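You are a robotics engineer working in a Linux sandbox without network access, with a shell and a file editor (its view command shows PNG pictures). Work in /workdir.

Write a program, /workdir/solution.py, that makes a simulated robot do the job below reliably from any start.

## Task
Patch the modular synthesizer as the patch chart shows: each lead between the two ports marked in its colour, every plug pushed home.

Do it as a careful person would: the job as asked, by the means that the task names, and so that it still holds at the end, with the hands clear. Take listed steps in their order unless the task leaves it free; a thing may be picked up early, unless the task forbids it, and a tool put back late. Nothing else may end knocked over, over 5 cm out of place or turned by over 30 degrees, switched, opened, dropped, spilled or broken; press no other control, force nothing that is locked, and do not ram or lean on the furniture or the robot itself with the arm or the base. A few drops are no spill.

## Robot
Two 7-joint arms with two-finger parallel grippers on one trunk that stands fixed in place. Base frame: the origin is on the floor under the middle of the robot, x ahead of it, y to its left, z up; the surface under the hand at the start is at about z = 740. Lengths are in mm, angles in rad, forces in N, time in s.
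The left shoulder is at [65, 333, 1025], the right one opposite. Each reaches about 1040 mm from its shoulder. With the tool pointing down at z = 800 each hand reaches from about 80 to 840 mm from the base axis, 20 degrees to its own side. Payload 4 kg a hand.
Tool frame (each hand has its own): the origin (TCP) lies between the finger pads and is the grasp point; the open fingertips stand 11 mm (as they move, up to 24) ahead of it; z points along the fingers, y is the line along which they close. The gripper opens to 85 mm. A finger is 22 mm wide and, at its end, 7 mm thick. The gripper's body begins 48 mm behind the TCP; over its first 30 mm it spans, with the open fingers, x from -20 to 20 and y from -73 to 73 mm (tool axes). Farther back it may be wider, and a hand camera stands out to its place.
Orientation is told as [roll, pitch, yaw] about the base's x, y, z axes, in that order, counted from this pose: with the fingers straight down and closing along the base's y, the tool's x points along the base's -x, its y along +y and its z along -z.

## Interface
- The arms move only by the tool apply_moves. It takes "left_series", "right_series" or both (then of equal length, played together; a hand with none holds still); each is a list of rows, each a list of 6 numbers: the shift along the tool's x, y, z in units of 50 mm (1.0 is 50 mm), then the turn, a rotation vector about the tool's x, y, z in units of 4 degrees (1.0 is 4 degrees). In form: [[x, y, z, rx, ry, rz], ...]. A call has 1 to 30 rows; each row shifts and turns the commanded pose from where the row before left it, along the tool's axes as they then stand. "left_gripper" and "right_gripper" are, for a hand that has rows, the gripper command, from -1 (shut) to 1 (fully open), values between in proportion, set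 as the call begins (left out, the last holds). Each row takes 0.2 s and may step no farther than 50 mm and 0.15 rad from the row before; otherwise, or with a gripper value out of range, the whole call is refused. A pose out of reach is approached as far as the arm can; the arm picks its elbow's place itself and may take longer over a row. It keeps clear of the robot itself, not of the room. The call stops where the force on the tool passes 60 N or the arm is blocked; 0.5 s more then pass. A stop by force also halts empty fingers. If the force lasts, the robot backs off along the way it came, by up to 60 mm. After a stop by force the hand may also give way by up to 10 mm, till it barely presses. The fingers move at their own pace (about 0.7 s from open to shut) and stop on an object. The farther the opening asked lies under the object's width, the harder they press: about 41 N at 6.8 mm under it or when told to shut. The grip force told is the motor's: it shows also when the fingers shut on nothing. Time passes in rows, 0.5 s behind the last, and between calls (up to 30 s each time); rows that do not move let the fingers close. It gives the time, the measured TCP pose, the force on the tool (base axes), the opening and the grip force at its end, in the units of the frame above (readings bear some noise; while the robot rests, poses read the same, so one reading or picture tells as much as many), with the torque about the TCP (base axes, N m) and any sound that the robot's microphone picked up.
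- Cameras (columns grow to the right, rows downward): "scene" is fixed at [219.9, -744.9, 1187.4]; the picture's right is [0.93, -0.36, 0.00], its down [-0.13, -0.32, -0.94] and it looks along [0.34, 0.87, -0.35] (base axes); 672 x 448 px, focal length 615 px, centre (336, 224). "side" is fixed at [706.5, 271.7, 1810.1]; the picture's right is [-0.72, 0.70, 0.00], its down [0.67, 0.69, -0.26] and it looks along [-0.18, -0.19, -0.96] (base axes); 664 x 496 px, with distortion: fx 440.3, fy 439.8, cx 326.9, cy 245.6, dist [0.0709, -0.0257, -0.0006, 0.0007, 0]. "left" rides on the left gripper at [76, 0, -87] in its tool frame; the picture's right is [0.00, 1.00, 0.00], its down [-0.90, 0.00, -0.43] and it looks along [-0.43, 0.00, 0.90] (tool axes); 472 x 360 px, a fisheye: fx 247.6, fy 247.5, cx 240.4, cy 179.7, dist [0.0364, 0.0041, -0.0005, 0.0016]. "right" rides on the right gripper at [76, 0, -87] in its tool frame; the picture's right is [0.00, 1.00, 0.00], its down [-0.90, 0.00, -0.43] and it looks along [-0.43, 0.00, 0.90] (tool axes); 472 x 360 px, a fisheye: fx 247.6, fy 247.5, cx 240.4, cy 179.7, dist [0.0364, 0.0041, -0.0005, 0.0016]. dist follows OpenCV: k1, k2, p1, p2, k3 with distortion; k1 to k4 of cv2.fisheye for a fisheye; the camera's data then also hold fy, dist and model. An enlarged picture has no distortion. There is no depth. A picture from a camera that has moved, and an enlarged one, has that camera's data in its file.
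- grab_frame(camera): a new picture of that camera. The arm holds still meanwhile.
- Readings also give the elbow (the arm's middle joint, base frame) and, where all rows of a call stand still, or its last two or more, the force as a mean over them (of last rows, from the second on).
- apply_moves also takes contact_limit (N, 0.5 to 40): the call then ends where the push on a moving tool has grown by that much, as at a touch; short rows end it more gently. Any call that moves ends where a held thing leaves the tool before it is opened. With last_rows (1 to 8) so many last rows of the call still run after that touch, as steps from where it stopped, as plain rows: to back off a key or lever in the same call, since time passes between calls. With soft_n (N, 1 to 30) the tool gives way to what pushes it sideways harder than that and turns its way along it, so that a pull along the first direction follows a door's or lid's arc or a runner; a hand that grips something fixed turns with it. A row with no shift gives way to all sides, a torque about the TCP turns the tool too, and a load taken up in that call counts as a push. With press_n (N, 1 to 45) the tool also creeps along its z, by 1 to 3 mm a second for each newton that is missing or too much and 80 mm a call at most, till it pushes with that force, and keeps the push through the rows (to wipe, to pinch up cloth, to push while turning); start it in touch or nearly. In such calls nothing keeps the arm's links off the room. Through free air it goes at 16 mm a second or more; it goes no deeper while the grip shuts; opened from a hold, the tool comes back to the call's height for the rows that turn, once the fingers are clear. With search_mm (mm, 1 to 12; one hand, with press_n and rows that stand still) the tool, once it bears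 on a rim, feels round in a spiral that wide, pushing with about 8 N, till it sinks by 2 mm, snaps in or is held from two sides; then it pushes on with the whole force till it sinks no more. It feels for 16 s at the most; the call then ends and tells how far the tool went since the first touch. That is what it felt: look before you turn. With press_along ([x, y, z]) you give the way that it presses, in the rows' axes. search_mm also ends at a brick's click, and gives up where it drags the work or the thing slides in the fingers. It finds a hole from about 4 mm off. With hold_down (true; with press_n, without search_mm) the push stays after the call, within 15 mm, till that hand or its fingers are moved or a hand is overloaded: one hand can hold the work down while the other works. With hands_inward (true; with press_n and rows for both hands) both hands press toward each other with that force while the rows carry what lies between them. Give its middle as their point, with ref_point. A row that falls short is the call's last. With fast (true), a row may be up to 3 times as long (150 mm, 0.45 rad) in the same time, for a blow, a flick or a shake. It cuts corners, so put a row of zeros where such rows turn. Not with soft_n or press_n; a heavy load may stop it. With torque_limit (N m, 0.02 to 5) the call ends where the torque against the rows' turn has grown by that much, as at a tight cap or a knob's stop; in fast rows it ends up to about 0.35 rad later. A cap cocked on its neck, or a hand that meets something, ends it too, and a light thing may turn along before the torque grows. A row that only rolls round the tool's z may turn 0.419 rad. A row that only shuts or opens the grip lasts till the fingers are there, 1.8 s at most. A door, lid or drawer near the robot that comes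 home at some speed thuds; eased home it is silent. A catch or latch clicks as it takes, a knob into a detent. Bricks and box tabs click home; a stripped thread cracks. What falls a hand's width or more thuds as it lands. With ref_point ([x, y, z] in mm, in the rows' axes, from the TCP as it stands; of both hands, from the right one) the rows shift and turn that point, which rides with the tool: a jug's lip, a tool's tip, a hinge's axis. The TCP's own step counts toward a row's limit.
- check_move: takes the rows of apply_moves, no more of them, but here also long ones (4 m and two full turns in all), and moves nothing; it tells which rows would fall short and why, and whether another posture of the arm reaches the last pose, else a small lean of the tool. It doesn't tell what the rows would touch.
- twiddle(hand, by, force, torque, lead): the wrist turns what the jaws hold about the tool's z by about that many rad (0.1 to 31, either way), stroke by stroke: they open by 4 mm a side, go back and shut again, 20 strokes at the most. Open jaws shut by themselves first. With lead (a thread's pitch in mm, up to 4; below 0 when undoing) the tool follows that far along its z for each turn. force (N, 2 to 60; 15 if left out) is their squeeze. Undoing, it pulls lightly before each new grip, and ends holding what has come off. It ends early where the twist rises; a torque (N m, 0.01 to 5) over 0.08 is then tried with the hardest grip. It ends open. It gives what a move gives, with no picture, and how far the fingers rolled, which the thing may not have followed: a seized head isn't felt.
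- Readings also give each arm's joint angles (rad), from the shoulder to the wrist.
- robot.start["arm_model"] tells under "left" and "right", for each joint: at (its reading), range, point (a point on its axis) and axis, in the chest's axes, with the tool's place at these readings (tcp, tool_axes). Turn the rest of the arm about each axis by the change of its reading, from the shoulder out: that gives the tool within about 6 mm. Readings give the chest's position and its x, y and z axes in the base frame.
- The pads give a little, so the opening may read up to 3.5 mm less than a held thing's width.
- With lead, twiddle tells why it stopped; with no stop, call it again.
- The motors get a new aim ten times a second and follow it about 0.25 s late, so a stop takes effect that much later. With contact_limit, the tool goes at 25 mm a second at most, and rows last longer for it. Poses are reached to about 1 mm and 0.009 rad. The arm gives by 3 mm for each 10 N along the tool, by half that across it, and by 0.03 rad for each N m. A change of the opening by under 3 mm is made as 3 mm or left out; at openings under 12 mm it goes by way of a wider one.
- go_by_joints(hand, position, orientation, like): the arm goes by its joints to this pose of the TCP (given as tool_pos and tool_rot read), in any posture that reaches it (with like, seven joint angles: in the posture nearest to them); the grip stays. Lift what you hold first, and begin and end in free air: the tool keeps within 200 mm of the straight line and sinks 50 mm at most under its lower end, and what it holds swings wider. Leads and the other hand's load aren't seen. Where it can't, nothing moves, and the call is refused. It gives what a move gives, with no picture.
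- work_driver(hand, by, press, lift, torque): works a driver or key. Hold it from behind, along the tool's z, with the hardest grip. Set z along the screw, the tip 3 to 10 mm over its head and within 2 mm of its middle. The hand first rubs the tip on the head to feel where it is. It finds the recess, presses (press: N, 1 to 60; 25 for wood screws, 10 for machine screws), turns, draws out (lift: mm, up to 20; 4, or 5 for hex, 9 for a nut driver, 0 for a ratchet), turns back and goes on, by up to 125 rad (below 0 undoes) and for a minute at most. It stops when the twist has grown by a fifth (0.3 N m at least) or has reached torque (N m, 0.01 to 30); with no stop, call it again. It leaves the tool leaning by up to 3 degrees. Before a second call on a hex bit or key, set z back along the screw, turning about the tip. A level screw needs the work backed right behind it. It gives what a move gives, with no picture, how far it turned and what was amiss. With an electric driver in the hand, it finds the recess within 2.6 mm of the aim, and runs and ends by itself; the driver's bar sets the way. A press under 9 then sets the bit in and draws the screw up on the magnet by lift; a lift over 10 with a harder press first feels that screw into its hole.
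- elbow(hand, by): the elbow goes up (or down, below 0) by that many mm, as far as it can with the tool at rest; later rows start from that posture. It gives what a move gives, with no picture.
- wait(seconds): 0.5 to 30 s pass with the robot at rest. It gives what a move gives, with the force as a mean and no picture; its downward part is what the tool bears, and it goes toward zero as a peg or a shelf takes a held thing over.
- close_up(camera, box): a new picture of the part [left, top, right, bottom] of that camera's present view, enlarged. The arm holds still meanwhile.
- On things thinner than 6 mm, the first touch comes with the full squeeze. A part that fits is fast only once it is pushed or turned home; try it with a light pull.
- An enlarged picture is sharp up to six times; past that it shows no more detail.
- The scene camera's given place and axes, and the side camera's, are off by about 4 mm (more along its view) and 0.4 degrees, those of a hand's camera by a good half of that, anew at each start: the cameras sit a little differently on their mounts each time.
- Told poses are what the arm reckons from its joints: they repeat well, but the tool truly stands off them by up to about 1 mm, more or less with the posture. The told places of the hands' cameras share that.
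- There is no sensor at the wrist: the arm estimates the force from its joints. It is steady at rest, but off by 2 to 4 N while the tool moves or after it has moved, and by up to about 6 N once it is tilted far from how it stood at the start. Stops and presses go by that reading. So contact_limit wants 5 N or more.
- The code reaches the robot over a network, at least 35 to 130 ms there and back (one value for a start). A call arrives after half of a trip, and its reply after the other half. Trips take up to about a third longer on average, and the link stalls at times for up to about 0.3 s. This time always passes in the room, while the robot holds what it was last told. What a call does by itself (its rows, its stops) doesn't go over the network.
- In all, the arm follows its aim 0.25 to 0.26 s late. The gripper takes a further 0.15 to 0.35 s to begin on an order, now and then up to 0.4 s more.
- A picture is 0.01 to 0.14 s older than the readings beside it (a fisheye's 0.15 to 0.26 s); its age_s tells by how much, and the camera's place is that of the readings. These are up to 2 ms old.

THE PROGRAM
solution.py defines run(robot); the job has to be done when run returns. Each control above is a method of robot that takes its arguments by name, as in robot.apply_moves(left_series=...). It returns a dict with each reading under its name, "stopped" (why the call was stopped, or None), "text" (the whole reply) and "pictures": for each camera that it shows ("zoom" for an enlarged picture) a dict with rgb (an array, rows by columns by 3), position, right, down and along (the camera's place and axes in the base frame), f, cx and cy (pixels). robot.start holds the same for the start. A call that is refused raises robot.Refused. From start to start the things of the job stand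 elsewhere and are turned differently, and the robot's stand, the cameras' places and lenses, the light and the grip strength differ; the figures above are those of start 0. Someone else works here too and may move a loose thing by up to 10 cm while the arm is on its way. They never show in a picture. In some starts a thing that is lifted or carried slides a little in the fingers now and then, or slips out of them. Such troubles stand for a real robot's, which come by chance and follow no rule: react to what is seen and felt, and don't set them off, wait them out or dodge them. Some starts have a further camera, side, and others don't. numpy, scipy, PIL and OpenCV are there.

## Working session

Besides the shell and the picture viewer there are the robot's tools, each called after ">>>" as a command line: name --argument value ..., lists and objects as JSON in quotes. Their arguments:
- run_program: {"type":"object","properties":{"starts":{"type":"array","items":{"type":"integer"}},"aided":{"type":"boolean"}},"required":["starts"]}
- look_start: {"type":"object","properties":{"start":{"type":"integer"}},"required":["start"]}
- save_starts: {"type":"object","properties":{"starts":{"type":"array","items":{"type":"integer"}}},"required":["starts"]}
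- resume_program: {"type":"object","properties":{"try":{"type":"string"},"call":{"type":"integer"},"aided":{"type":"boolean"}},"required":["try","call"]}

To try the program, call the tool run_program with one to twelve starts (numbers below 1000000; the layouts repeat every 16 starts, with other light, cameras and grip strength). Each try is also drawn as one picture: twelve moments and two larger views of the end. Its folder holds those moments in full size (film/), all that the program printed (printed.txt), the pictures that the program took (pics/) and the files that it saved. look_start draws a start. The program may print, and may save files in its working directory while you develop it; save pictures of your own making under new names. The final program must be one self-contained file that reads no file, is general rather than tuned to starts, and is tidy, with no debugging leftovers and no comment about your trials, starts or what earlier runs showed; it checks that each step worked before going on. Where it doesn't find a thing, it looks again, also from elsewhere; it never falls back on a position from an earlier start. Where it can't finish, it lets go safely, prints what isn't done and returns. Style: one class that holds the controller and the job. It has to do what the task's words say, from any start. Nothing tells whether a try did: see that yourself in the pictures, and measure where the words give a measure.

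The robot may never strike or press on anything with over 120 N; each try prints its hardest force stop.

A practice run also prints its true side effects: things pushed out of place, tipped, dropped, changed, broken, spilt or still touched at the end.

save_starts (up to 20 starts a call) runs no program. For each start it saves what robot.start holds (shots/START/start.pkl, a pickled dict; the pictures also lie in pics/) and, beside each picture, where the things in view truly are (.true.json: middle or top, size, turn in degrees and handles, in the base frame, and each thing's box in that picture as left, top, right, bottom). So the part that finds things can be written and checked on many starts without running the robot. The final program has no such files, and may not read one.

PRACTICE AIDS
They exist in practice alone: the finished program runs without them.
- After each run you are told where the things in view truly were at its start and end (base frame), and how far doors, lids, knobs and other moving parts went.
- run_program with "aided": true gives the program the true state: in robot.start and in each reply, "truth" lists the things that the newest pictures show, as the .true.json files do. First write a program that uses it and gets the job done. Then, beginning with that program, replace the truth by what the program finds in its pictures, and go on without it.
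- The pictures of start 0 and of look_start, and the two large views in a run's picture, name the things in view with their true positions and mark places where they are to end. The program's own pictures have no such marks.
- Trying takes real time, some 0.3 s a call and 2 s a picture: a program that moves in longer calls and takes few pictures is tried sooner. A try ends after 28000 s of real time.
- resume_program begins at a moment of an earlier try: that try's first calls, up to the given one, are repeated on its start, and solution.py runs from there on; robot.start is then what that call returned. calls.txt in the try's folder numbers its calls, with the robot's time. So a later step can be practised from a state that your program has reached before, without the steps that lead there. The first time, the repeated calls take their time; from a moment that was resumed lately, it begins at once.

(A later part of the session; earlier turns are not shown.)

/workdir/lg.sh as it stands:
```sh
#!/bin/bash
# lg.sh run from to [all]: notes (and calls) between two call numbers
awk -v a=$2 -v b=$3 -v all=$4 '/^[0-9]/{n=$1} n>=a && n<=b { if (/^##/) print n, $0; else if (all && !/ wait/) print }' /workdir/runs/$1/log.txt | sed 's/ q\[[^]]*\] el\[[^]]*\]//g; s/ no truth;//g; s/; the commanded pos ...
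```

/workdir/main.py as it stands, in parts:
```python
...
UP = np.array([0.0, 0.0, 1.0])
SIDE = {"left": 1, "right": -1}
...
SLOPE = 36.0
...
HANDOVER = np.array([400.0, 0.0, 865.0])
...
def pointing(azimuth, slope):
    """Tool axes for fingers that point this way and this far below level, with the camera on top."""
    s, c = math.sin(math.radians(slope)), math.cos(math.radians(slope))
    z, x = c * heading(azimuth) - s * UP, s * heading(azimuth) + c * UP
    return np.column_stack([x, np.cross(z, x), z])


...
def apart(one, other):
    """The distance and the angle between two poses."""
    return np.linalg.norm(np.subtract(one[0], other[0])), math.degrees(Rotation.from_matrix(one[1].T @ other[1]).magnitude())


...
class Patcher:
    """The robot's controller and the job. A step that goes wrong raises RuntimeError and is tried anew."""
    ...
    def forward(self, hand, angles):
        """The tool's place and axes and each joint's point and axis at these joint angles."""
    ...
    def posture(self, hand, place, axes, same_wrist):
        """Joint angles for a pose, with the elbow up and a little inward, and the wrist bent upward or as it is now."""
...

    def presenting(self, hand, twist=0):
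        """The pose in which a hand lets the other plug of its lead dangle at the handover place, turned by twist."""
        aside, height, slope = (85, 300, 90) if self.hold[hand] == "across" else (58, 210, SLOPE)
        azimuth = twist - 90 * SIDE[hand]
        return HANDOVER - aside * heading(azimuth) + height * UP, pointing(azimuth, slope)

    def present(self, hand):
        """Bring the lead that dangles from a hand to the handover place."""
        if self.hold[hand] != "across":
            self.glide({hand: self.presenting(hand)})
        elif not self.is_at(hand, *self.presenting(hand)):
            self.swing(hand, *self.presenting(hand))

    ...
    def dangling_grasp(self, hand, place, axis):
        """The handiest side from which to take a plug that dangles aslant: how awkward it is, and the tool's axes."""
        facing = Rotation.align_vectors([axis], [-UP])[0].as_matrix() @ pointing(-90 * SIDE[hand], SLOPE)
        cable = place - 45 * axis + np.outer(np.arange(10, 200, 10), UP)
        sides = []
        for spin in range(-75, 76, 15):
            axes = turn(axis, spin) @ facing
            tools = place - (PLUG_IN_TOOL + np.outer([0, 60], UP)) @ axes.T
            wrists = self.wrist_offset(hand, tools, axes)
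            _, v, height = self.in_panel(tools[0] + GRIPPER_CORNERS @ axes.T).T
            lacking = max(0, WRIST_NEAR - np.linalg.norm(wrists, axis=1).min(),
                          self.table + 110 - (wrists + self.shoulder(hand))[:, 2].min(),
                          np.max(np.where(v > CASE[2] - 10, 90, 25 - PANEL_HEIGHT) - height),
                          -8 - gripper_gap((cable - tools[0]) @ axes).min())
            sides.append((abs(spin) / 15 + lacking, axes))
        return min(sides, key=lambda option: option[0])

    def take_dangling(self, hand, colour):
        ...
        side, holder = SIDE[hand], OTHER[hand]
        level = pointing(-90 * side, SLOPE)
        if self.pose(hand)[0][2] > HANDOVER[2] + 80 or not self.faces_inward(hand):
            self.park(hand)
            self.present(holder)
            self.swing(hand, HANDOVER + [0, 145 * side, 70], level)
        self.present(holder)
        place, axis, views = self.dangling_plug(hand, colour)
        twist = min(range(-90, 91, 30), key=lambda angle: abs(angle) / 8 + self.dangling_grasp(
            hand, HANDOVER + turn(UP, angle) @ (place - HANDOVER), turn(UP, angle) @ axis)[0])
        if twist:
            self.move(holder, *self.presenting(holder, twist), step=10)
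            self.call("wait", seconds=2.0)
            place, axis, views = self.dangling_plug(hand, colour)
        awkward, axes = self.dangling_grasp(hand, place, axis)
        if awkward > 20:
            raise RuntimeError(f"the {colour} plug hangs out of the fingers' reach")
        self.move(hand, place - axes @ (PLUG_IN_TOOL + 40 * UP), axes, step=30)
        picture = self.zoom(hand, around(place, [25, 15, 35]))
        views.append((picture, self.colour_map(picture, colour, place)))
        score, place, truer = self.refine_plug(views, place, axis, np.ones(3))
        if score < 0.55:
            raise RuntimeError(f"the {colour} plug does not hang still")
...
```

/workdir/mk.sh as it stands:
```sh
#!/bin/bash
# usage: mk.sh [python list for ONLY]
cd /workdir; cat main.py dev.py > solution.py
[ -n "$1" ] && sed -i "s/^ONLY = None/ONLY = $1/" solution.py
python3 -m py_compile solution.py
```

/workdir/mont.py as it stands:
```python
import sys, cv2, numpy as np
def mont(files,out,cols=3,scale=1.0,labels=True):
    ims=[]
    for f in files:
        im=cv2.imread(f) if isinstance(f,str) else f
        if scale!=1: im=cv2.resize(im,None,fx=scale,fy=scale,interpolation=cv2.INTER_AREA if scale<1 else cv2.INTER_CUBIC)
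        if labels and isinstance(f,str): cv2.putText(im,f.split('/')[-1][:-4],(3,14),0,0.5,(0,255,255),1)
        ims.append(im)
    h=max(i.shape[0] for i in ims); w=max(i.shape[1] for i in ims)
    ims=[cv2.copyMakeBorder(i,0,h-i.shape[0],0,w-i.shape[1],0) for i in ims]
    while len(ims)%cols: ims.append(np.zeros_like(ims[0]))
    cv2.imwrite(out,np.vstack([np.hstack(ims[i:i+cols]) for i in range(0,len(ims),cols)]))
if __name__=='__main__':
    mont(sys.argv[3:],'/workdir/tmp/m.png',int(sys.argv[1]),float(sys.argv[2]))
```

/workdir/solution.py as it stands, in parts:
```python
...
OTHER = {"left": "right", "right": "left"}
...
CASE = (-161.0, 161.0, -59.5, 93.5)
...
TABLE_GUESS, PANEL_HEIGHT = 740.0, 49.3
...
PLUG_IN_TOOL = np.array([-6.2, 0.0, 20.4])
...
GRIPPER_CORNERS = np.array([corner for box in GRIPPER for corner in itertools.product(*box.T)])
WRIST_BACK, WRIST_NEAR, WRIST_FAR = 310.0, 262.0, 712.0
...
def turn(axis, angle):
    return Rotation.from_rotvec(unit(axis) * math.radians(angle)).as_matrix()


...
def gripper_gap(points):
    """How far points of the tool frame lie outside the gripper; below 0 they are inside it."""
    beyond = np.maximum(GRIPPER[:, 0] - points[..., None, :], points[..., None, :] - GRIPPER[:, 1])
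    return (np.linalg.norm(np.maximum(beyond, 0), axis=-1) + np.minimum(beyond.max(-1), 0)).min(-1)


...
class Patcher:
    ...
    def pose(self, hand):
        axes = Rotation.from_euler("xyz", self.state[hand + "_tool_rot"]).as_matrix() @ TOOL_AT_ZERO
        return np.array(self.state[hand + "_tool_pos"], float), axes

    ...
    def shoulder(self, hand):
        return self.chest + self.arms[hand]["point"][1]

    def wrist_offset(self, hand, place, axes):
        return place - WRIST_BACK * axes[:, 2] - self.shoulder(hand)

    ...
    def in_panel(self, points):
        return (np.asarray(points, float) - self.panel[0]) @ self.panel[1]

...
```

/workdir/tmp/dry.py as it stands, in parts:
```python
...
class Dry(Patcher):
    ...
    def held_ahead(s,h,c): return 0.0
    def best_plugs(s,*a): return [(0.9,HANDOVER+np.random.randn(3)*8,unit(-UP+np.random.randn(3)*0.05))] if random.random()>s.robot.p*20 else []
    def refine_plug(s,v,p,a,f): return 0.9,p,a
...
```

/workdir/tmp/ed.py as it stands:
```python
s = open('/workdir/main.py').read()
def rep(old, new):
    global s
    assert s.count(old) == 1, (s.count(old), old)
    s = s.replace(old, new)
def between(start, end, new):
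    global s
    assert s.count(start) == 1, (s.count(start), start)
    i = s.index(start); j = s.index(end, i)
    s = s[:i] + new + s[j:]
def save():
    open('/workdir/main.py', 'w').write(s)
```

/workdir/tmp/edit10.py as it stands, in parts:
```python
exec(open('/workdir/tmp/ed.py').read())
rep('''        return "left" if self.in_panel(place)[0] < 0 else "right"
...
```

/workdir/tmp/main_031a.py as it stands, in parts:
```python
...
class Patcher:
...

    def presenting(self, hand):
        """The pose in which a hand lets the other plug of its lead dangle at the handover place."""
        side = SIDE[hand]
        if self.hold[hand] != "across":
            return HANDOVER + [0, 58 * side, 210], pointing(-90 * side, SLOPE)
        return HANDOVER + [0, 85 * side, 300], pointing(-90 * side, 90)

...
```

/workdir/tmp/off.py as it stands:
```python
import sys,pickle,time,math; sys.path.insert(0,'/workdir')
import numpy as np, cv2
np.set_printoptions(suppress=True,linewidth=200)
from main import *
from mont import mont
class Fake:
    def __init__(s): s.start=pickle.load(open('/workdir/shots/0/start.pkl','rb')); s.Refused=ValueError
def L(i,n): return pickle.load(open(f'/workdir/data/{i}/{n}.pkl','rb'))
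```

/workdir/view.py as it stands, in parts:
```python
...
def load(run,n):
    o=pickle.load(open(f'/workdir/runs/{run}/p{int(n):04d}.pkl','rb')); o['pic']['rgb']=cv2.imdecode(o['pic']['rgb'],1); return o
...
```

```bash
cd /workdir/tmp && cat > edit11.py <<'E'
exec(open('/workdir/tmp/ed.py').read())
between('''    def presenting(self, hand, twist=0):''', '''    def present(self, hand):''', '''    def presenting(self, hand):
        """The pose in which a hand lets the other plug of its lead dangle at the handover place."""
        aside, height, slope = (85, 300, 90) if self.hold[hand] == "across" else (58, 210, SLOPE)
        return HANDOVER + [0, aside * SIDE[hand], height], pointing(-90 * SIDE[hand], slope)

''')
between('''        twist = min(range(-90''', '''        awkward, axes = self.dangling_grasp''', '')
rep("range(-75, 76, 15)", "range(-90, 91, 15)")
save()
E
python3 edit11.py && cat > a1.py <<'E'
from off import *
lay=pickle.load(open('lay.pkl','rb'))
for L_ in (0,):
  P=Patcher(Fake()); P.panel=lay[L_][0]; P.table=740
  for hand in SIDE:
    print(L_,hand)
    for lean in (20,30,45,65,80):
        row=[]
        for az in range(0,360,30):
            axis=pointing(az,90-lean)[:,2]; place=HANDOVER+axis*35+35*UP-0*UP
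            c,ax=P.dangling_grasp(hand,place,axis)
            q=P.posture(hand,place,ax,False); r=np.array(P.arms[hand]['range']); m=np.minimum(q-r[:,0],r[:,1]-q).min(); err=np.linalg.norm(P.forward(hand,q)[0]-place)
            row.append(f'{c:2.0f}/{np.degrees(np.arcsin(-ax[2,2])):2.0f}/{apart((place,ax),(place,pointing(-90*SIDE[hand],SLOPE)))[1]:3.0f}{"!" if m<0.03 or err>3 else " "}')
        print(lean,' '.join(row))
E
python3 a1.py
```

```text
0 left
20  0/34/ 20   0/44/ 20   0/52/ 20   1/56/ 20   0/52/ 20   0/44/ 20   0/34/ 20   0/24/ 20   0/18/ 20   0/16/ 20   0/18/ 20   0/24/ 20 
30  1/38/ 33   0/45/ 30   4/31/ 66   4/45/ 66   2/45/ 42   0/45/ 30   0/31/ 30   0/18/ 30   0/ 9/ 30   0/ 6/ 30   0/ 9/ 30   0/18/ 30 
45  1/34/ 47   1/55/ 47   1/55/ 47   3/55/ 63   1/55/ 47   0/45/ 45   0/25/ 45   0/ 7/ 45   0/-5/ 45  13/-5/ 54!  0/-5/ 45   0/ 7/ 45 
65  3/50/ 78   1/50/ 67   0/62/ 65!  2/62/ 71   0/62/ 65   0/38/ 65   0/14/ 65   1/ 3/ 67   9/-7/ 71! 37/14/107   3/ 3/ 78   1/ 3/ 67 
80  9/52/ 97   3/42/ 81   2/30/ 85   4/30/ 97   2/30/ 85!  0/30/ 80   2/30/ 85   1/-6/ 81  18/-6/ 90! 38/ 6/114!  6/30/114   1/-6/ 81 
0 right
20  0/34/ 20   0/24/ 20   0/18/ 20   0/16/ 20   0/18/ 20   0/24/ 20   0/34/ 20   0/44/ 20   0/52/ 20   1/56/ 20   0/52/ 20   0/44/ 20 
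30  1/38/ 33   0/18/ 30   0/ 9/ 30   0/ 6/ 30   0/ 9/ 30   0/18/ 30   0/31/ 30   0/45/ 30   2/45/ 42   4/45/ 66   4/31/ 66   0/45/ 30 
45  1/34/ 47   0/ 7/ 45   0/-5/ 45  11/-5/ 54!  0/-5/ 45   0/ 7/ 45   0/25/ 45   0/45/ 45   1/55/ 47   3/55/ 63   1/55/ 47   1/55/ 47 
65  3/50/ 78   1/ 3/ 67   6/38/107  41/14/107   9/-7/ 71!  1/ 3/ 67   0/14/ 65   0/38/ 65   0/62/ 65   2/62/ 71   0/62/ 65!  1/50/ 67 
80  9/52/ 97   1/-6/ 81   6/30/114  49/ 6/114! 16/-6/ 90!  4/30/ 97   2/30/ 85   0/30/ 80   2/30/ 85!  4/30/ 97!  2/30/ 85   3/42/ 81 
```

```bash
cd /workdir/tmp && sed -i 's/unit(-UP+np.random.randn(3)\*0.05)/unit(-UP+np.random.randn(3)*[1,1,0]*(0.05 if random.random()>s.robot.p*100 else 1.0))/' dry.py && time python3 dry.py 0.0 6 10 9 0 && time python3 dry.py 0.004 0 9 13 5 2 3 7 11 | cut -c1-200
```

```text
L6 calls 483 t 1085 seated 14 troubles 1 hold {'left': None, 'right': None}
L10 calls 483 t 1089 seated 14 troubles 1 hold {'left': None, 'right': None}
L9 calls 481 t 1069 seated 14 troubles 1 hold {'left': None, 'right': None}
L0 calls 468 t 1091 seated 14 troubles 1 hold {'left': None, 'right': None}
('big j6', 'swing<unfold') [(28, 10), (28, 9), (28, 6)]
('big j7', 'swing<fly_to_lead<pick_up') [(38, 10), (35, 0), (33, 6)]
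('big j7', 'swing<present<take_dangling') [(44, 10), (39, 9), (39, 6)]
('big j7', 'swing<unfold') [(37, 10), (37, 9), (37, 6)]
('dev', 'swing<unfold') [(377, 10), (377, 9), (377, 6)]
('leftrows', 'play<let_dangle') [(10, 10), (10, 9), (10, 6)]
('limit j4', 'swing<glide<line_up<plug_in') [(-3, 0)]
('plugs', 'swing<glide<line_up<plug_in') [(13, 10), (13, 9), (13, 6)]
('plugs', 'swing<glide<plug_in') [(13, 10), (13, 9), (13, 6)]
('unreach', 'swing<move<lift<pick_up') [(25, 10)]
('unreach', 'swing<move<pick_up') [(25, 10)]
L0 calls 587 t 1357 seated 14 troubles 10 hold {'left': None, 'right': None}
L9 calls 511 t 1161 seated 14 troubles 3 hold {'left': None, 'right': None}
L13 calls 519 t 1169 seated 14 troubles 4 hold {'left': None, 'right': None}
L5 calls 559 t 1236 seated 14 troubles 10 hold {'left': None, 'right': None}
L2 calls 577 t 1272 seated 14 troubles 11 hold {'left': None, 'right': None}
L3 calls 612 t 1429 seated 14 troubles 8 hold {'left': None, 'right': None}
L7 calls 600 t 1418 seated 14 troubles 5 hold {'left': None, 'right': None}
L11 calls 741 t 1768 seated 14 troubles 14 hold {'left': None, 'right': None}
('big j6', 'swing<unfold') [(28, 13), (28, 11), (28, 9)]
('big j7', 'swing<fly_to_lead<pick_up') [(38, 2), (35, 0), (33, 13)]
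('big j7', 'swing<park<look_for<fly_to_lead<pick_up') [(32, 11), (31, 3), (30, 9)]
('big j7', 'swing<present<take_dangling') [(43, 2), (41, 13), (40, 11)]
('big j7', 'swing<unfold') [(37, 13), (37, 11), (37, 9)]
('dev', 'swing<unfold') [(377, 13), (377, 11), (377, 9)]
('hands', 'grip<take<take_dangling') [(-6, 5), (-14, 2)]
('hands', 'play<move<take_dangling') [(-6, 5), (-14, 2)]
('leftrows', 'grip<take<take_dangling') [(0, 2)]
('leftrows', 'play<let_dangle') [(10, 13), (10, 11), (10, 9)]
('leftrows', 'play<line_up<plug_in') [(12, 2), (12, 0)]
('leftrows', 'play<move<lift<pick_up') [(10, 11), (10, 7)]
('leftrows', 'play<move<take_dangling') [(46, 7), (27, 2), (19, 11)]
('limit j4', 'swing<glide<line_up<plug_in') [(-3, 0)]
('limit j4', 'swing<glide<park<line_up<unplug') [(-3, 7)]
('plugs', 'swing<glide<let_dangle') [(13, 5), (13, 3)]
('plugs', 'swing<glide<line_up<plug_in') [(13, 13), (13, 11), (13, 9)]
('plugs', 'swing<glide<line_up<unplug') [(13, 11), (13, 7), (13, 3)]
('plugs', 'swing<glide<park<line_up<unplug') [(13, 11)]
('plugs', 'swing<glide<park<take_dangling') [(13, 2)]
('plugs', 'swing<glide<plug_in') [(13, 13), (13, 11), (13, 9)]
('plugs', 'swing<glide<present<take_dangling') [(13, 11), (13, 7), (13, 3)]
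('tether', 'play<move<take_dangling') [(283, 13), (283, 11), (283, 9)]
real	0m11.772s
user	0m22.201s
sys	0m0.256s

real	0m27.756s
user	0m50.726s
sys	0m0.380s
```

```bash
cd /workdir/tmp && cat > edit12.py <<'E'
exec(open('/workdir/tmp/ed.py').read())
between('''        sides = []
        for spin in''', '''        return min(sides''', '''        holder, sides = self.pose(OTHER[hand]), []
        for spin in range(-90, 91, 15):
            axes = turn(axis, spin) @ facing
            tools = place - (PLUG_IN_TOOL + np.outer([0, 60], UP)) @ axes.T
            wrists, body = self.wrist_offset(hand, tools, axes), tools[0] + GRIPPER_CORNERS @ axes.T
            _, v, height = self.in_panel(body).T
            lacking = max(0, WRIST_NEAR - np.linalg.norm(wrists, axis=1).min(),
                          self.table + 110 - (wrists + self.shoulder(hand))[:, 2].min(),
                          np.max(np.where(v > CASE[2] - 10, 90, 25 - PANEL_HEIGHT) - height),
                          30 - gripper_gap((body - holder[0]) @ holder[1]).min(),
                          -8 - gripper_gap((cable - tools[0]) @ axes).min())
            sides.append((abs(spin) / 15 + lacking, axes))
''')
save()
E
python3 edit12.py && python3 - <<'E'
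import re
s=open('/workdir/tmp/a1.py').read()
s=s.replace("    print(L_,hand)\n","    print(L_,hand); P.hold[OTHER[hand]]='upright'; pp=P.presenting(OTHER[hand]); P.pose=lambda h,pp=pp:pp\n")
open('/workdir/tmp/a1.py','w').write(s)
E
python3 a1.py; cd ..; ./mk.sh; grep -n "^DROP\|^CAP" solution.py
```

```text
0 left
20  0/34/ 20   0/44/ 20   0/52/ 20   1/56/ 20   0/52/ 20   0/44/ 20   0/34/ 20   0/24/ 20   0/18/ 20   0/16/ 20   0/18/ 20   0/24/ 20 
30  1/38/ 33   0/45/ 30   4/31/ 66   4/45/ 66   2/45/ 42   0/45/ 30   0/31/ 30   0/18/ 30   0/ 9/ 30   0/ 6/ 30   0/ 9/ 30   0/18/ 30 
45  1/34/ 47   1/55/ 47   1/55/ 47   5/34/ 86   1/55/ 47   0/45/ 45   0/25/ 45   0/ 7/ 45   0/-5/ 45  13/-5/ 54!  0/-5/ 45   0/ 7/ 45 
65  3/50/ 78   1/50/ 67   1/50/ 67   4/38/ 86   1/50/ 67   0/38/ 65   0/14/ 65   1/ 3/ 67   9/-7/ 71! 37/14/107   3/ 3/ 78   1/ 3/ 67 
80  9/52/ 97   3/42/ 81   2/30/ 85   4/30/ 97   2/30/ 85!  0/30/ 80   2/30/ 85   1/-6/ 81  18/-6/ 90! 38/ 6/114!  6/30/114   1/-6/ 81 
0 right
20  0/34/ 20   0/24/ 20   0/18/ 20   0/16/ 20   0/18/ 20   0/24/ 20   0/34/ 20   0/44/ 20   0/52/ 20   1/56/ 20   0/52/ 20   0/44/ 20 
30  1/38/ 33   0/18/ 30   0/ 9/ 30   0/ 6/ 30   0/ 9/ 30   0/18/ 30   0/31/ 30   0/45/ 30   2/45/ 42   4/45/ 66   4/31/ 66   0/45/ 30 
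45  1/34/ 47   0/ 7/ 45   0/-5/ 45  11/-5/ 54!  0/-5/ 45   0/ 7/ 45   0/25/ 45   0/45/ 45   1/55/ 47   5/34/ 86   1/55/ 47   1/55/ 47 
65  3/50/ 78   1/ 3/ 67   6/38/107  41/14/107   9/-7/ 71!  1/ 3/ 67   0/14/ 65   0/38/ 65   1/50/ 67   4/38/ 86!  1/50/ 67   1/50/ 67 
80  9/52/ 97   1/-6/ 81   6/30/114  49/ 6/114! 16/-6/ 90!  4/30/ 97   2/30/ 85   0/30/ 80   2/30/ 85!  4/30/ 97!  2/30/ 85   3/42/ 81 
1392:CAP = 10
1393:DROP = 0
```

>>> run_program --starts '[4001,4002,4003,4004,4006,4011,4013,4015]'

```text
start 4001: the program ran to its end; ended at 1088 s after 583 calls; force stops 0; side effects: none; picture: runs/035_start4001/film.png
truly, at the start (base frame, mm): red lead middle [453.0, 412.0, 742.0]; red plug middle [481.0, 320.0, 744.0], turned 47.0 degrees; red plug middle [515.0, 339.0, 745.0], turned -160.0 degrees; yellow lead middle [419.0, -98.0, 742.0]; yellow plug middle [454.0, -9.0, 744.0], turned 121.0 degrees; yellow plug middle [488.0, -32.0, 744.0], turned -8.0 degrees; blue lead middle [544.0, 306.0, 742.0]; blue plug middle [508.0, 215.0, 744.0], turned 61.0 degrees; blue plug middle [548.0, 213.0, 744.0], turned 141.0 degrees; green lead middle [575.0, -259.0, 742.0]; green plug middle [550.0, -166.0, 744.0], turned 158.0 degrees; green plug middle [590.0, -164.0, 744.0], turned 29.0 degrees; orange lead middle [653.0, 430.0, 742.0]; orange plug middle [640.0, 335.0, 744.0], turned 41.0 degrees; orange plug middle [680.0, 338.0, 744.0], turned 148.0 degrees; purple lead middle [760.0, -245.0, 742.0]
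truly, at the end (base frame, mm): red lead middle [733.0, 187.0, 876.0]; red plug middle [701.0, 213.0, 801.0], turned -160.0 degrees; red plug middle [695.0, 166.0, 801.0], turned 159.0 degrees; yellow lead middle [711.0, 170.0, 876.0]; yellow plug middle [688.0, 118.0, 800.0], turned -36.0 degrees; yellow plug middle [669.0, 218.0, 801.0], turned 9.0 degrees; blue lead middle [694.0, 118.0, 880.0]; blue plug middle [681.0, 71.0, 800.0], turned -163.0 degrees; blue plug middle [662.0, 170.0, 801.0], turned 109.0 degrees; green lead middle [679.0, 74.0, 879.0]; green plug middle [642.0, 28.0, 801.0], turned -36.0 degrees; green plug middle [655.0, 123.0, 801.0], turned 8.0 degrees; orange lead middle [678.0, 69.0, 871.0]; orange plug middle [616.0, 80.0, 801.0], turned -166.0 degrees; orange plug middle [674.0, 23.0, 800.0], turned -168.0 degrees; purple lead middle [681.0, 27.0, 833.0]
All leads are patched.
seated 14 sim 1088.3 real 1910

start 4002: the program ran to its end; ended at 1140 s after 586 calls; force stops 0; side effects: none; picture: runs/035_start4002/film.png
truly, at the start (base frame, mm): red lead middle [496.0, 365.0, 742.0]; red plug middle [427.0, 298.0, 744.0], turned 2.0 degrees; red plug middle [460.0, 276.0, 744.0], turned 110.0 degrees; yellow lead middle [429.0, -204.0, 742.0]; yellow plug middle [431.0, -109.0, 744.0], turned 142.0 degrees; yellow plug middle [470.0, -118.0, 744.0], turned 13.0 degrees; blue lead middle [603.0, 427.0, 742.0]; blue plug middle [578.0, 334.0, 744.0], turned 37.0 degrees; blue plug middle [618.0, 332.0, 744.0], turned 134.0 degrees; green lead middle [629.0, -244.0, 742.0]; green plug middle [602.0, -152.0, 744.0], turned 160.0 degrees; green plug middle [642.0, -149.0, 744.0], turned 31.0 degrees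; orange lead middle [668.0, 441.0, 742.0]; orange plug middle [655.0, 350.0, 744.0], turned 19.0 degrees; orange plug middle [695.0, 350.0, 744.0], turned 156.0 degrees; purple lead middle [719.0, -252.0, 742.0]
truly, at the end (base frame, mm): red lead middle [702.0, 198.0, 875.0]; red plug middle [665.0, 213.0, 801.0], turned -143.0 degrees; red plug middle [672.0, 166.0, 801.0], turned 175.0 degrees; yellow lead middle [686.0, 175.0, 875.0]; yellow plug middle [679.0, 119.0, 801.0], turned -20.0 degrees; yellow plug middle [632.0, 209.0, 800.0], turned 20.0 degrees; blue lead middle [693.0, 129.0, 875.0]; blue plug middle [639.0, 161.0, 801.0], turned -133.0 degrees; blue plug middle [686.0, 71.0, 801.0], turned 178.0 degrees; green lead middle [682.0, 72.0, 879.0]; green plug middle [660.0, 19.0, 800.0], turned -22.0 degrees; green plug middle [646.0, 114.0, 800.0], turned 21.0 degrees; orange lead middle [682.0, 71.0, 867.0]; orange plug middle [621.0, 61.0, 801.0], turned -134.0 degrees; orange plug middle [693.0, 24.0, 800.0], turned -144.0 degrees; purple lead middle [699.0, 32.0, 832.0]
All leads are patched.
seated 14 sim 1139.6 real 1980

start 4003: the program ran to its end; ended at 1099 s after 587 calls; force stops 0; side effects: none; picture: runs/035_start4003/film.png
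truly, at the start (base frame, mm): red lead middle [459.0, 393.0, 742.0]; red plug middle [431.0, 302.0, 744.0], turned 31.0 degrees; red plug middle [470.0, 298.0, 744.0], turned 138.0 degrees; yellow lead middle [577.0, -230.0, 745.0]; yellow plug middle [522.0, -158.0, 744.0], turned -163.0 degrees; yellow plug middle [557.0, -132.0, 745.0], turned -83.0 degrees; blue lead middle [588.0, 402.0, 742.0]; blue plug middle [568.0, 309.0, 744.0], turned 43.0 degrees; blue plug middle [608.0, 309.0, 744.0], turned 136.0 degrees; green lead middle [603.0, -236.0, 742.0]; green plug middle [607.0, -137.0, 744.0], turned 154.0 degrees; green plug middle [644.0, -153.0, 744.0], turned 122.0 degrees; orange lead middle [670.0, 420.0, 742.0]; orange plug middle [639.0, 329.0, 744.0], turned 29.0 degrees; orange plug middle [679.0, 325.0, 744.0], turned 137.0 degrees; purple lead middle [708.0, -248.0, 742.0]
truly, at the end (base frame, mm): red lead middle [661.0, 201.0, 873.0]; red plug middle [622.0, 217.0, 801.0], turned -142.0 degrees; red plug middle [630.0, 170.0, 801.0], turned 179.0 degrees; yellow lead middle [638.0, 176.0, 882.0]; yellow plug middle [589.0, 212.0, 801.0], turned -17.0 degrees; yellow plug middle [638.0, 123.0, 801.0], turned 54.0 degrees; blue lead middle [647.0, 131.0, 881.0]; blue plug middle [597.0, 164.0, 801.0], turned -137.0 degrees; blue plug middle [646.0, 75.0, 801.0], turned 180.0 degrees; green lead middle [642.0, 78.0, 880.0]; green plug middle [622.0, 23.0, 801.0], turned -17.0 degrees; green plug middle [606.0, 117.0, 800.0], turned 24.0 degrees; orange lead middle [643.0, 72.0, 872.0]; orange plug middle [581.0, 64.0, 801.0], turned -149.0 degrees; orange plug middle [654.0, 28.0, 801.0], turned -149.0 degrees; purple lead middle [661.0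, 38.0, 831.0]
All leads are patched.
seated 14 sim 1099.2 real 1874

start 4004: the program ran to its end; ended at 1271 s after 655 calls; force stops 0; side effects: none; picture: runs/035_start4004/film.png
truly, at the start (base frame, mm): red lead middle [403.0, 320.0, 742.0]; red plug middle [429.0, 228.0, 744.0], turned 64.0 degrees; red plug middle [464.0, 247.0, 744.0], turned 172.0 degrees; yellow lead middle [516.0, -164.0, 742.0]; yellow plug middle [442.0, -103.0, 744.0], turned -167.0 degrees; yellow plug middle [473.0, -78.0, 744.0], turned 74.0 degrees; blue lead middle [583.0, 441.0, 742.0]; blue plug middle [557.0, 350.0, 744.0], turned 26.0 degrees; blue plug middle [597.0, 350.0, 744.0], turned 163.0 degrees; green lead middle [560.0, -77.0, 745.0]; green plug middle [495.0, -10.0, 744.0], turned -151.0 degrees; green plug middle [528.0, 13.0, 744.0], turned -146.0 degrees; orange lead middle [662.0, 439.0, 742.0]; orange plug middle [635.0, 349.0, 744.0], turned 15.0 degrees; orange plug middle [675.0, 346.0, 744.0], turned 156.0 degrees; purple lead middle [590.0, -212.0, 742.0]
truly, at the end (base frame, mm): red lead middle [722.0, 188.0, 875.0]; red plug middle [687.0, 210.0, 801.0], turned -154.0 degrees; red plug middle [686.0, 162.0, 801.0], turned 165.0 degrees; yellow lead middle [703.0, 169.0, 874.0]; yellow plug middle [686.0, 114.0, 801.0], turned -29.0 degrees; yellow plug middle [654.0, 211.0, 801.0], turned 10.0 degrees; blue lead middle [703.0, 113.0, 872.0]; blue plug middle [653.0, 163.0, 801.0], turned 180.0 degrees; blue plug middle [685.0, 66.0, 801.0], turned 171.0 degrees; green lead middle [682.0, 63.0, 877.0]; green plug middle [651.0, 19.0, 800.0], turned -43.0 degrees; green plug middle [652.0, 115.0, 800.0], turned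 4.0 degrees; orange lead middle [684.0, 63.0, 867.0]; orange plug middle [619.0, 67.0, 801.0], turned -165.0 degrees; orange plug middle [684.0, 18.0, 801.0], turned -158.0 degrees; purple lead middle [691.0, 22.0, 834.0]
Trouble: the fingers came down on something beside the purple lead.
All leads are patched.
seated 14 sim 1271.2 real 2030

start 4006: the program ran to its end; ended at 1030 s after 554 calls; force stops 0; side effects: ms orange lead is still touched; picture: runs/035_start4006/film.png
truly, at the start (base frame, mm): red lead middle [518.0, 298.0, 742.0]; red plug middle [501.0, 204.0, 744.0], turned 38.0 degrees; red plug middle [541.0, 205.0, 744.0], turned 146.0 degrees; yellow lead middle [555.0, -198.0, 742.0]; yellow plug middle [561.0, -102.0, 744.0], turned 142.0 degrees; yellow plug middle [600.0, -113.0, 744.0], turned 16.0 degrees; blue lead middle [646.0, 425.0, 742.0]; blue plug middle [614.0, 334.0, 744.0], turned 29.0 degrees; blue plug middle [654.0, 329.0, 744.0], turned 137.0 degrees; green lead middle [527.0, -108.0, 742.0]; green plug middle [520.0, -12.0, 744.0], turned 154.0 degrees; green plug middle [560.0, -17.0, 744.0], turned 27.0 degrees; orange lead middle [755.0, 304.0, 742.0]; orange plug middle [776.0, 226.0, 744.0], turned 25.0 degrees; orange plug middle [816.0, 229.0, 744.0], turned 159.0 degrees; purple lead middle [814.0, -223.0, 742.0]
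truly, at the end (base frame, mm): red lead middle [719.0, 212.0, 858.0]; red plug middle [682.0, 176.0, 801.0], turned -156.0 degrees; red plug middle [681.0, 224.0, 801.0], turned 139.0 degrees; yellow lead middle [688.0, 180.0, 885.0]; yellow plug middle [648.0, 224.0, 801.0], turned -30.0 degrees; yellow plug middle [683.0, 128.0, 801.0], turned 51.0 degrees; blue lead middle [690.0, 135.0, 884.0]; blue plug middle [649.0, 176.0, 801.0], turned -141.0 degrees; blue plug middle [684.0, 80.0, 801.0], turned 170.0 degrees; green lead middle [527.0, -108.0, 742.0]; green plug middle [520.0, -12.0, 744.0], turned 149.0 degrees; green plug middle [560.0, -17.0, 744.0], turned 27.0 degrees; orange lead middle [468.0, 304.0, 1144.0]; orange plug middle [449.0, 278.0, 1039.0], turned -45.0 degrees; orange plug middle [494.0, 350.0, 1079.0], turned -23.0 degrees; purple lead middle [688.0, 33.0, 873.0]
Trouble: the orange plug on the table was missed.
Trouble: the orange lead lay out of the fingers' reach.
Trouble: the orange lead lay out of the fingers' reach.
Trouble: the dangling orange plug was missed.
Trouble: the dangling orange plug was missed.
Trouble: the dangling orange plug was missed.
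Trouble: the lead slipped out of the right hand.
Trouble: no orange plug was seen dangling.
Trouble: no orange plug was seen dangling.
Trouble: no orange plug was seen dangling.
Trouble: the orange lead is no longer where it was.
Traceback (most recent call last):
  File "solution.py", line 1482, in run
    try: P.work()
         ~~~~~~^^
  File "solution.py", line 1372, in work
    self.patch(colour, self.chart[colour])
    ~~~~~~~~~~^^^^^^^^^^^^^^^^^^^^^^^^^^^^
  File "solution.py", line 1352, in patch
    self.failures = 0 if self.attempt(self.next_step, colour, pair) else self.failures + 1
                         ~~~~~~~~~~~~^^^^^^^^^^^^^^^^^^^^^^^^^^^^^^
  File "solution.py", line 1478, in attempt
    if s.troubles > CAP: raise SystemError('too many troubles')
                         ^^^^^^^^^^^^^^^^^^^^^^^^^^^^^^^^^^^^^^
SystemError: too many troubles
seated 8 sim 1030.0 real 1659

start 4011: the program ran to its end; ended at 1151 s after 600 calls; force stops 0; side effects: none; picture: runs/035_start4011/film.png
truly, at the start (base frame, mm): red lead middle [414.0, 377.0, 742.0]; red plug middle [398.0, 283.0, 744.0], turned 39.0 degrees; red plug middle [438.0, 285.0, 744.0], turned 146.0 degrees; yellow lead middle [551.0, -215.0, 742.0]; yellow plug middle [515.0, -126.0, 744.0], turned 165.0 degrees; yellow plug middle [554.0, -119.0, 744.0], turned 36.0 degrees; blue lead middle [578.0, 428.0, 742.0]; blue plug middle [553.0, 335.0, 744.0], turned 34.0 degrees; blue plug middle [593.0, 333.0, 744.0], turned 141.0 degrees; green lead middle [634.0, -214.0, 742.0]; green plug middle [605.0, -123.0, 744.0], turned 161.0 degrees; green plug middle [645.0, -119.0, 744.0], turned 32.0 degrees; orange lead middle [659.0, 439.0, 742.0]; orange plug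 middle [631.0, 348.0, 744.0], turned 23.0 degrees; orange plug middle [671.0, 346.0, 744.0], turned 158.0 degrees; purple lead middle [744.0, -195.0, 742.0]
truly, at the end (base frame, mm): red lead middle [638.0, 199.0, 872.0]; red plug middle [598.0, 221.0, 801.0], turned -141.0 degrees; red plug middle [603.0, 173.0, 801.0], turned 169.0 degrees; yellow lead middle [610.0, 179.0, 883.0]; yellow plug middle [566.0, 218.0, 801.0], turned -18.0 degrees; yellow plug middle [608.0, 126.0, 801.0], turned 58.0 degrees; blue lead middle [616.0, 132.0, 882.0]; blue plug middle [570.0, 170.0, 801.0], turned -133.0 degrees; blue plug middle [613.0, 78.0, 801.0], turned 170.0 degrees; green lead middle [613.0, 78.0, 876.0]; green plug middle [585.0, 27.0, 801.0], turned -16.0 degrees; green plug middle [575.0, 122.0, 800.0], turned 10.0 degrees; orange lead middle [612.0, 71.0, 871.0]; orange plug middle [547.0, 71.0, 801.0], turned -161.0 degrees; orange plug middle [618.0, 30.0, 801.0], turned -160.0 degrees; purple lead middle [624.0, 35.0, 833.0]
All leads are patched.
seated 14 sim 1151.2 real 2017

start 4013: the program ran to its end; ended at 1324 s after 696 calls; force stops 0; side effects: none; picture: runs/035_start4013/film.png
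truly, at the start (base frame, mm): red lead middle [479.0, 356.0, 742.0]; red plug middle [476.0, 260.0, 744.0], turned 47.0 degrees; red plug middle [516.0, 267.0, 744.0], turned 154.0 degrees; yellow lead middle [551.0, -147.0, 742.0]; yellow plug middle [576.0, -55.0, 744.0], turned 128.0 degrees; yellow plug middle [612.0, -73.0, 744.0], turned -1.0 degrees; blue lead middle [653.0, 469.0, 742.0]; blue plug middle [618.0, 380.0, 744.0], turned 8.0 degrees; blue plug middle [657.0, 373.0, 744.0], turned 144.0 degrees; green lead middle [680.0, -196.0, 742.0]; green plug middle [661.0, -103.0, 744.0], turned 154.0 degrees; green plug middle [701.0, -103.0, 744.0], turned 26.0 degrees; orange lead middle [715.0, 495.0, 743.0]; orange plug middle [690.0, 408.0, 744.0], turned 14.0 degrees; orange plug middle [730.0, 404.0, 744.0], turned 147.0 degrees; purple lead middle [740.0, -177.0, 742.0]
truly, at the end (base frame, mm): red lead middle [742.0, 247.0, 876.0]; red plug middle [705.0, 264.0, 801.0], turned -144.0 degrees; red plug middle [711.0, 217.0, 801.0], turned 174.0 degrees; yellow lead middle [726.0, 225.0, 875.0]; yellow plug middle [717.0, 169.0, 801.0], turned -21.0 degrees; yellow plug middle [672.0, 260.0, 801.0], turned 16.0 degrees; blue lead middle [731.0, 179.0, 876.0]; blue plug middle [678.0, 213.0, 801.0], turned -135.0 degrees; blue plug middle [723.0, 122.0, 800.0], turned 175.0 degrees; green lead middle [723.0, 121.0, 875.0]; green plug middle [696.0, 70.0, 800.0], turned -23.0 degrees; green plug middle [684.0, 165.0, 800.0], turned 22.0 degrees; orange lead middle [715.0, 118.0, 871.0]; orange plug middle [658.0, 113.0, 801.0], turned 166.0 degrees; orange plug middle [729.0, 74.0, 801.0], turned -168.0 degrees; purple lead middle [735.0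, 81.0, 832.0]
Trouble: the orange lead is no longer where it was.
Trouble: the orange lead lay out of the fingers' reach.
Trouble: the orange lead lay out of the fingers' reach.
Trouble: the left arm found no way.
Trouble: the black lead is no longer where it was.
Trouble: the black lead lay out of the fingers' reach.
Trouble: the black plug does not hang still.
All leads are patched.
seated 14 sim 1323.6 real 2099

start 4015: the program ran to its end; ended at 1139 s after 596 calls; force stops 0; side effects: none; picture: runs/035_start4015/film.png
truly, at the start (base frame, mm): red lead middle [515.0, 419.0, 742.0]; red plug middle [480.0, 330.0, 744.0], turned 27.0 degrees; red plug middle [520.0, 324.0, 744.0], turned 135.0 degrees; yellow lead middle [528.0, -241.0, 742.0]; yellow plug middle [503.0, -149.0, 744.0], turned 158.0 degrees; yellow plug middle [543.0, -147.0, 744.0], turned 29.0 degrees; blue lead middle [590.0, 436.0, 742.0]; blue plug middle [575.0, 343.0, 744.0], turned 27.0 degrees; blue plug middle [615.0, 344.0, 744.0], turned 148.0 degrees; green lead middle [633.0, -235.0, 742.0]; green plug middle [594.0, -148.0, 744.0], turned 167.0 degrees; green plug middle [633.0, -140.0, 744.0], turned 38.0 degrees; orange lead middle [669.0, 444.0, 742.0]; orange plug middle [655.0, 353.0, 744.0], turned 15.0 degrees; orange plug middle [695.0, 352.0, 744.0], turned 140.0 degrees; purple lead middle [694.0, -251.0, 742.0]
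truly, at the end (base frame, mm): red lead middle [632.0, 198.0, 885.0]; red plug middle [609.0, 167.0, 801.0], turned -142.0 degrees; red plug middle [602.0, 214.0, 802.0], turned 142.0 degrees; yellow lead middle [618.0, 174.0, 881.0]; yellow plug middle [569.0, 209.0, 801.0], turned -13.0 degrees; yellow plug middle [617.0, 119.0, 801.0], turned 53.0 degrees; blue lead middle [627.0, 128.0, 879.0]; blue plug middle [577.0, 162.0, 801.0], turned -132.0 degrees; blue plug middle [624.0, 72.0, 801.0], turned -174.0 degrees; green lead middle [618.0, 73.0, 881.0]; green plug middle [599.0, 20.0, 801.0], turned -20.0 degrees; green plug middle [584.0, 114.0, 800.0], turned 18.0 degrees; orange lead middle [618.0, 74.0, 868.0]; orange plug middle [559.0, 62.0, 801.0], turned -141.0 degrees; orange plug middle [632.0, 25.0, 801.0], turned -139.0 degrees; purple lead middle [638.0, 33.0, 833.0]
All leads are patched.
seated 14 sim 1138.6 real 1890
```

```bash
cd /workdir; grep -n "STEP orange" runs/035_start4006/log.txt | head -2; W=170 ./lg.sh 035_start4006 325 560 | head -120
```

```text
451:## STEP orange {'left': None, 'right': None}
470:## STEP orange {'left': None, 'right': None}
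328 register right (5, 1) 2.8 [653.7 -17.2 790. ] [0.1 0.2]
329 azimuth 10
331 ahead purple 1.0
335 press 30 search True off [-1.   0.4 -1.1]
339 standing (5, 1) purple 0.76 0.5 1.0
339 STEP orange {-, -}
345 lying orange 100 0.87 [776.6 227.7 745.1] 0.85 [816.1 230.9 745.1]
345 grasp c22.9 draw [-37.   47.3  -0. ] [806.1 273.6] lean[-8.  2.]
351 touch -1.3
354 STEP orange {-, -}
358 lying orange 100 0.79 [747.7 276.7 745.1]
358 grasp c16.7 draw [-52.  30.  -0.] [711.4 323.4] lean[ 0. -2.]
366 touch -1.0
369 STEP orange {-, -}
373 lying orange 100 0.78 [635.  392.2 745.1]
373 grasp c2.2 draw - [635.  392.2] lean[0. 0.]
376 lying orange 20 0.84 [632.8 413.5 745.1]
376 grasp c12.1 draw - [632.8 413.5] lean[0. 2.]
381 touch -0.9
383 TROUBLE the orange plug on the table was missed
383 STEP orange {-, -}
388 wall 496.8008204417341 394.0 card [921.3  77.9 882.3]
388 lying orange 290 0.75 [636.3 370.3 745.1] 0.59 [408.8 487.2 745.1]
390 lying orange 60 0.87 [408.5 469.2 745.1]
392 lying orange 100 0.82 [413.4 493.2 745.1]
392 grasp c173.5 NO draw [ 56.9 -19.1  -0. ] [497.7 475.1] lean[-23. -16.]
404 touch -2.4
406 TROUBLE the orange lead lay out of the fingers' reach
406 STEP orange {-, -}
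411 wall 496.8008204417341 394.0 card [921.3  77.9 882.3]
411 lying orange 290 0.65 [377.9 453.  745.1]
412 lying orange 60 0.92 [377.8 453.9 745.1]
414 lying orange 100 0.86 [375.  457.3 745.1]
414 grasp c42.6 NO draw - [375.  457.3] lean[-8. 19.]
426 touch -2.4
428 TROUBLE the orange lead lay out of the fingers' reach
428 STEP orange {-, -}
433 wall 495.8008204417341 393.0 card [921.3  77.9 882.3]
433 lying orange 290 0.65 [370.7 423.9 745.1] 0.47 [358.7 432.3 745.1]
434 lying orange 60 0.95 [370.9 424.1 745.1]
436 lying orange 100 0.83 [367.1 428.7 745.1]
436 grasp c6.2 draw - [367.1 428.7] lean[23.  7.]
438 lying orange 20 0.91 [368.3 428.4 745.1]
438 grasp c11.8 draw - [368.3 428.4] lean[23.  7.]
443 touch -1.0
447 STEP orange {'across', -}
453 dangling [411.8  16.3 856.8] lean [-14.7  16.5] 0.85 no truth
457 STEP orange {'across', 'upright'}
462 STEP orange {-, 'upright'}
466 dangling [384.5   2.1 855.5] lean [ 3.2 14.4] 0.9 no truth
471 TROUBLE the dangling orange plug was missed
471 STEP orange {-, 'upright'}
476 dangling [380.8  -9.  851.6] lean [ 1.4 13.1] 0.87 no truth
481 TROUBLE the dangling orange plug was missed
481 STEP orange {-, 'upright'}
486 dangling [380.5 -11.4 849.2] lean [ 0.8 13.1] 0.9 no truth
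491 TROUBLE the dangling orange plug was missed
491 STEP orange {-, 'upright'}
496 dangling [380.2 -11.7 848.8] lean [ 0.5 13.1] 0.9 no truth
500 STEP orange {'upright', 'upright'}
502 TROUBLE the lead slipped out of the right hand
502 STEP orange {'upright', -}
516 TROUBLE no orange plug was seen dangling
516 STEP orange {'upright', -}
527 TROUBLE no orange plug was seen dangling
527 STEP orange {'upright', -}
538 TROUBLE no orange plug was seen dangling
538 STEP orange {'upright', -}
549 touch 15.6
551 STEP orange {-, -}
554 TROUBLE the orange lead is no longer where it was
```

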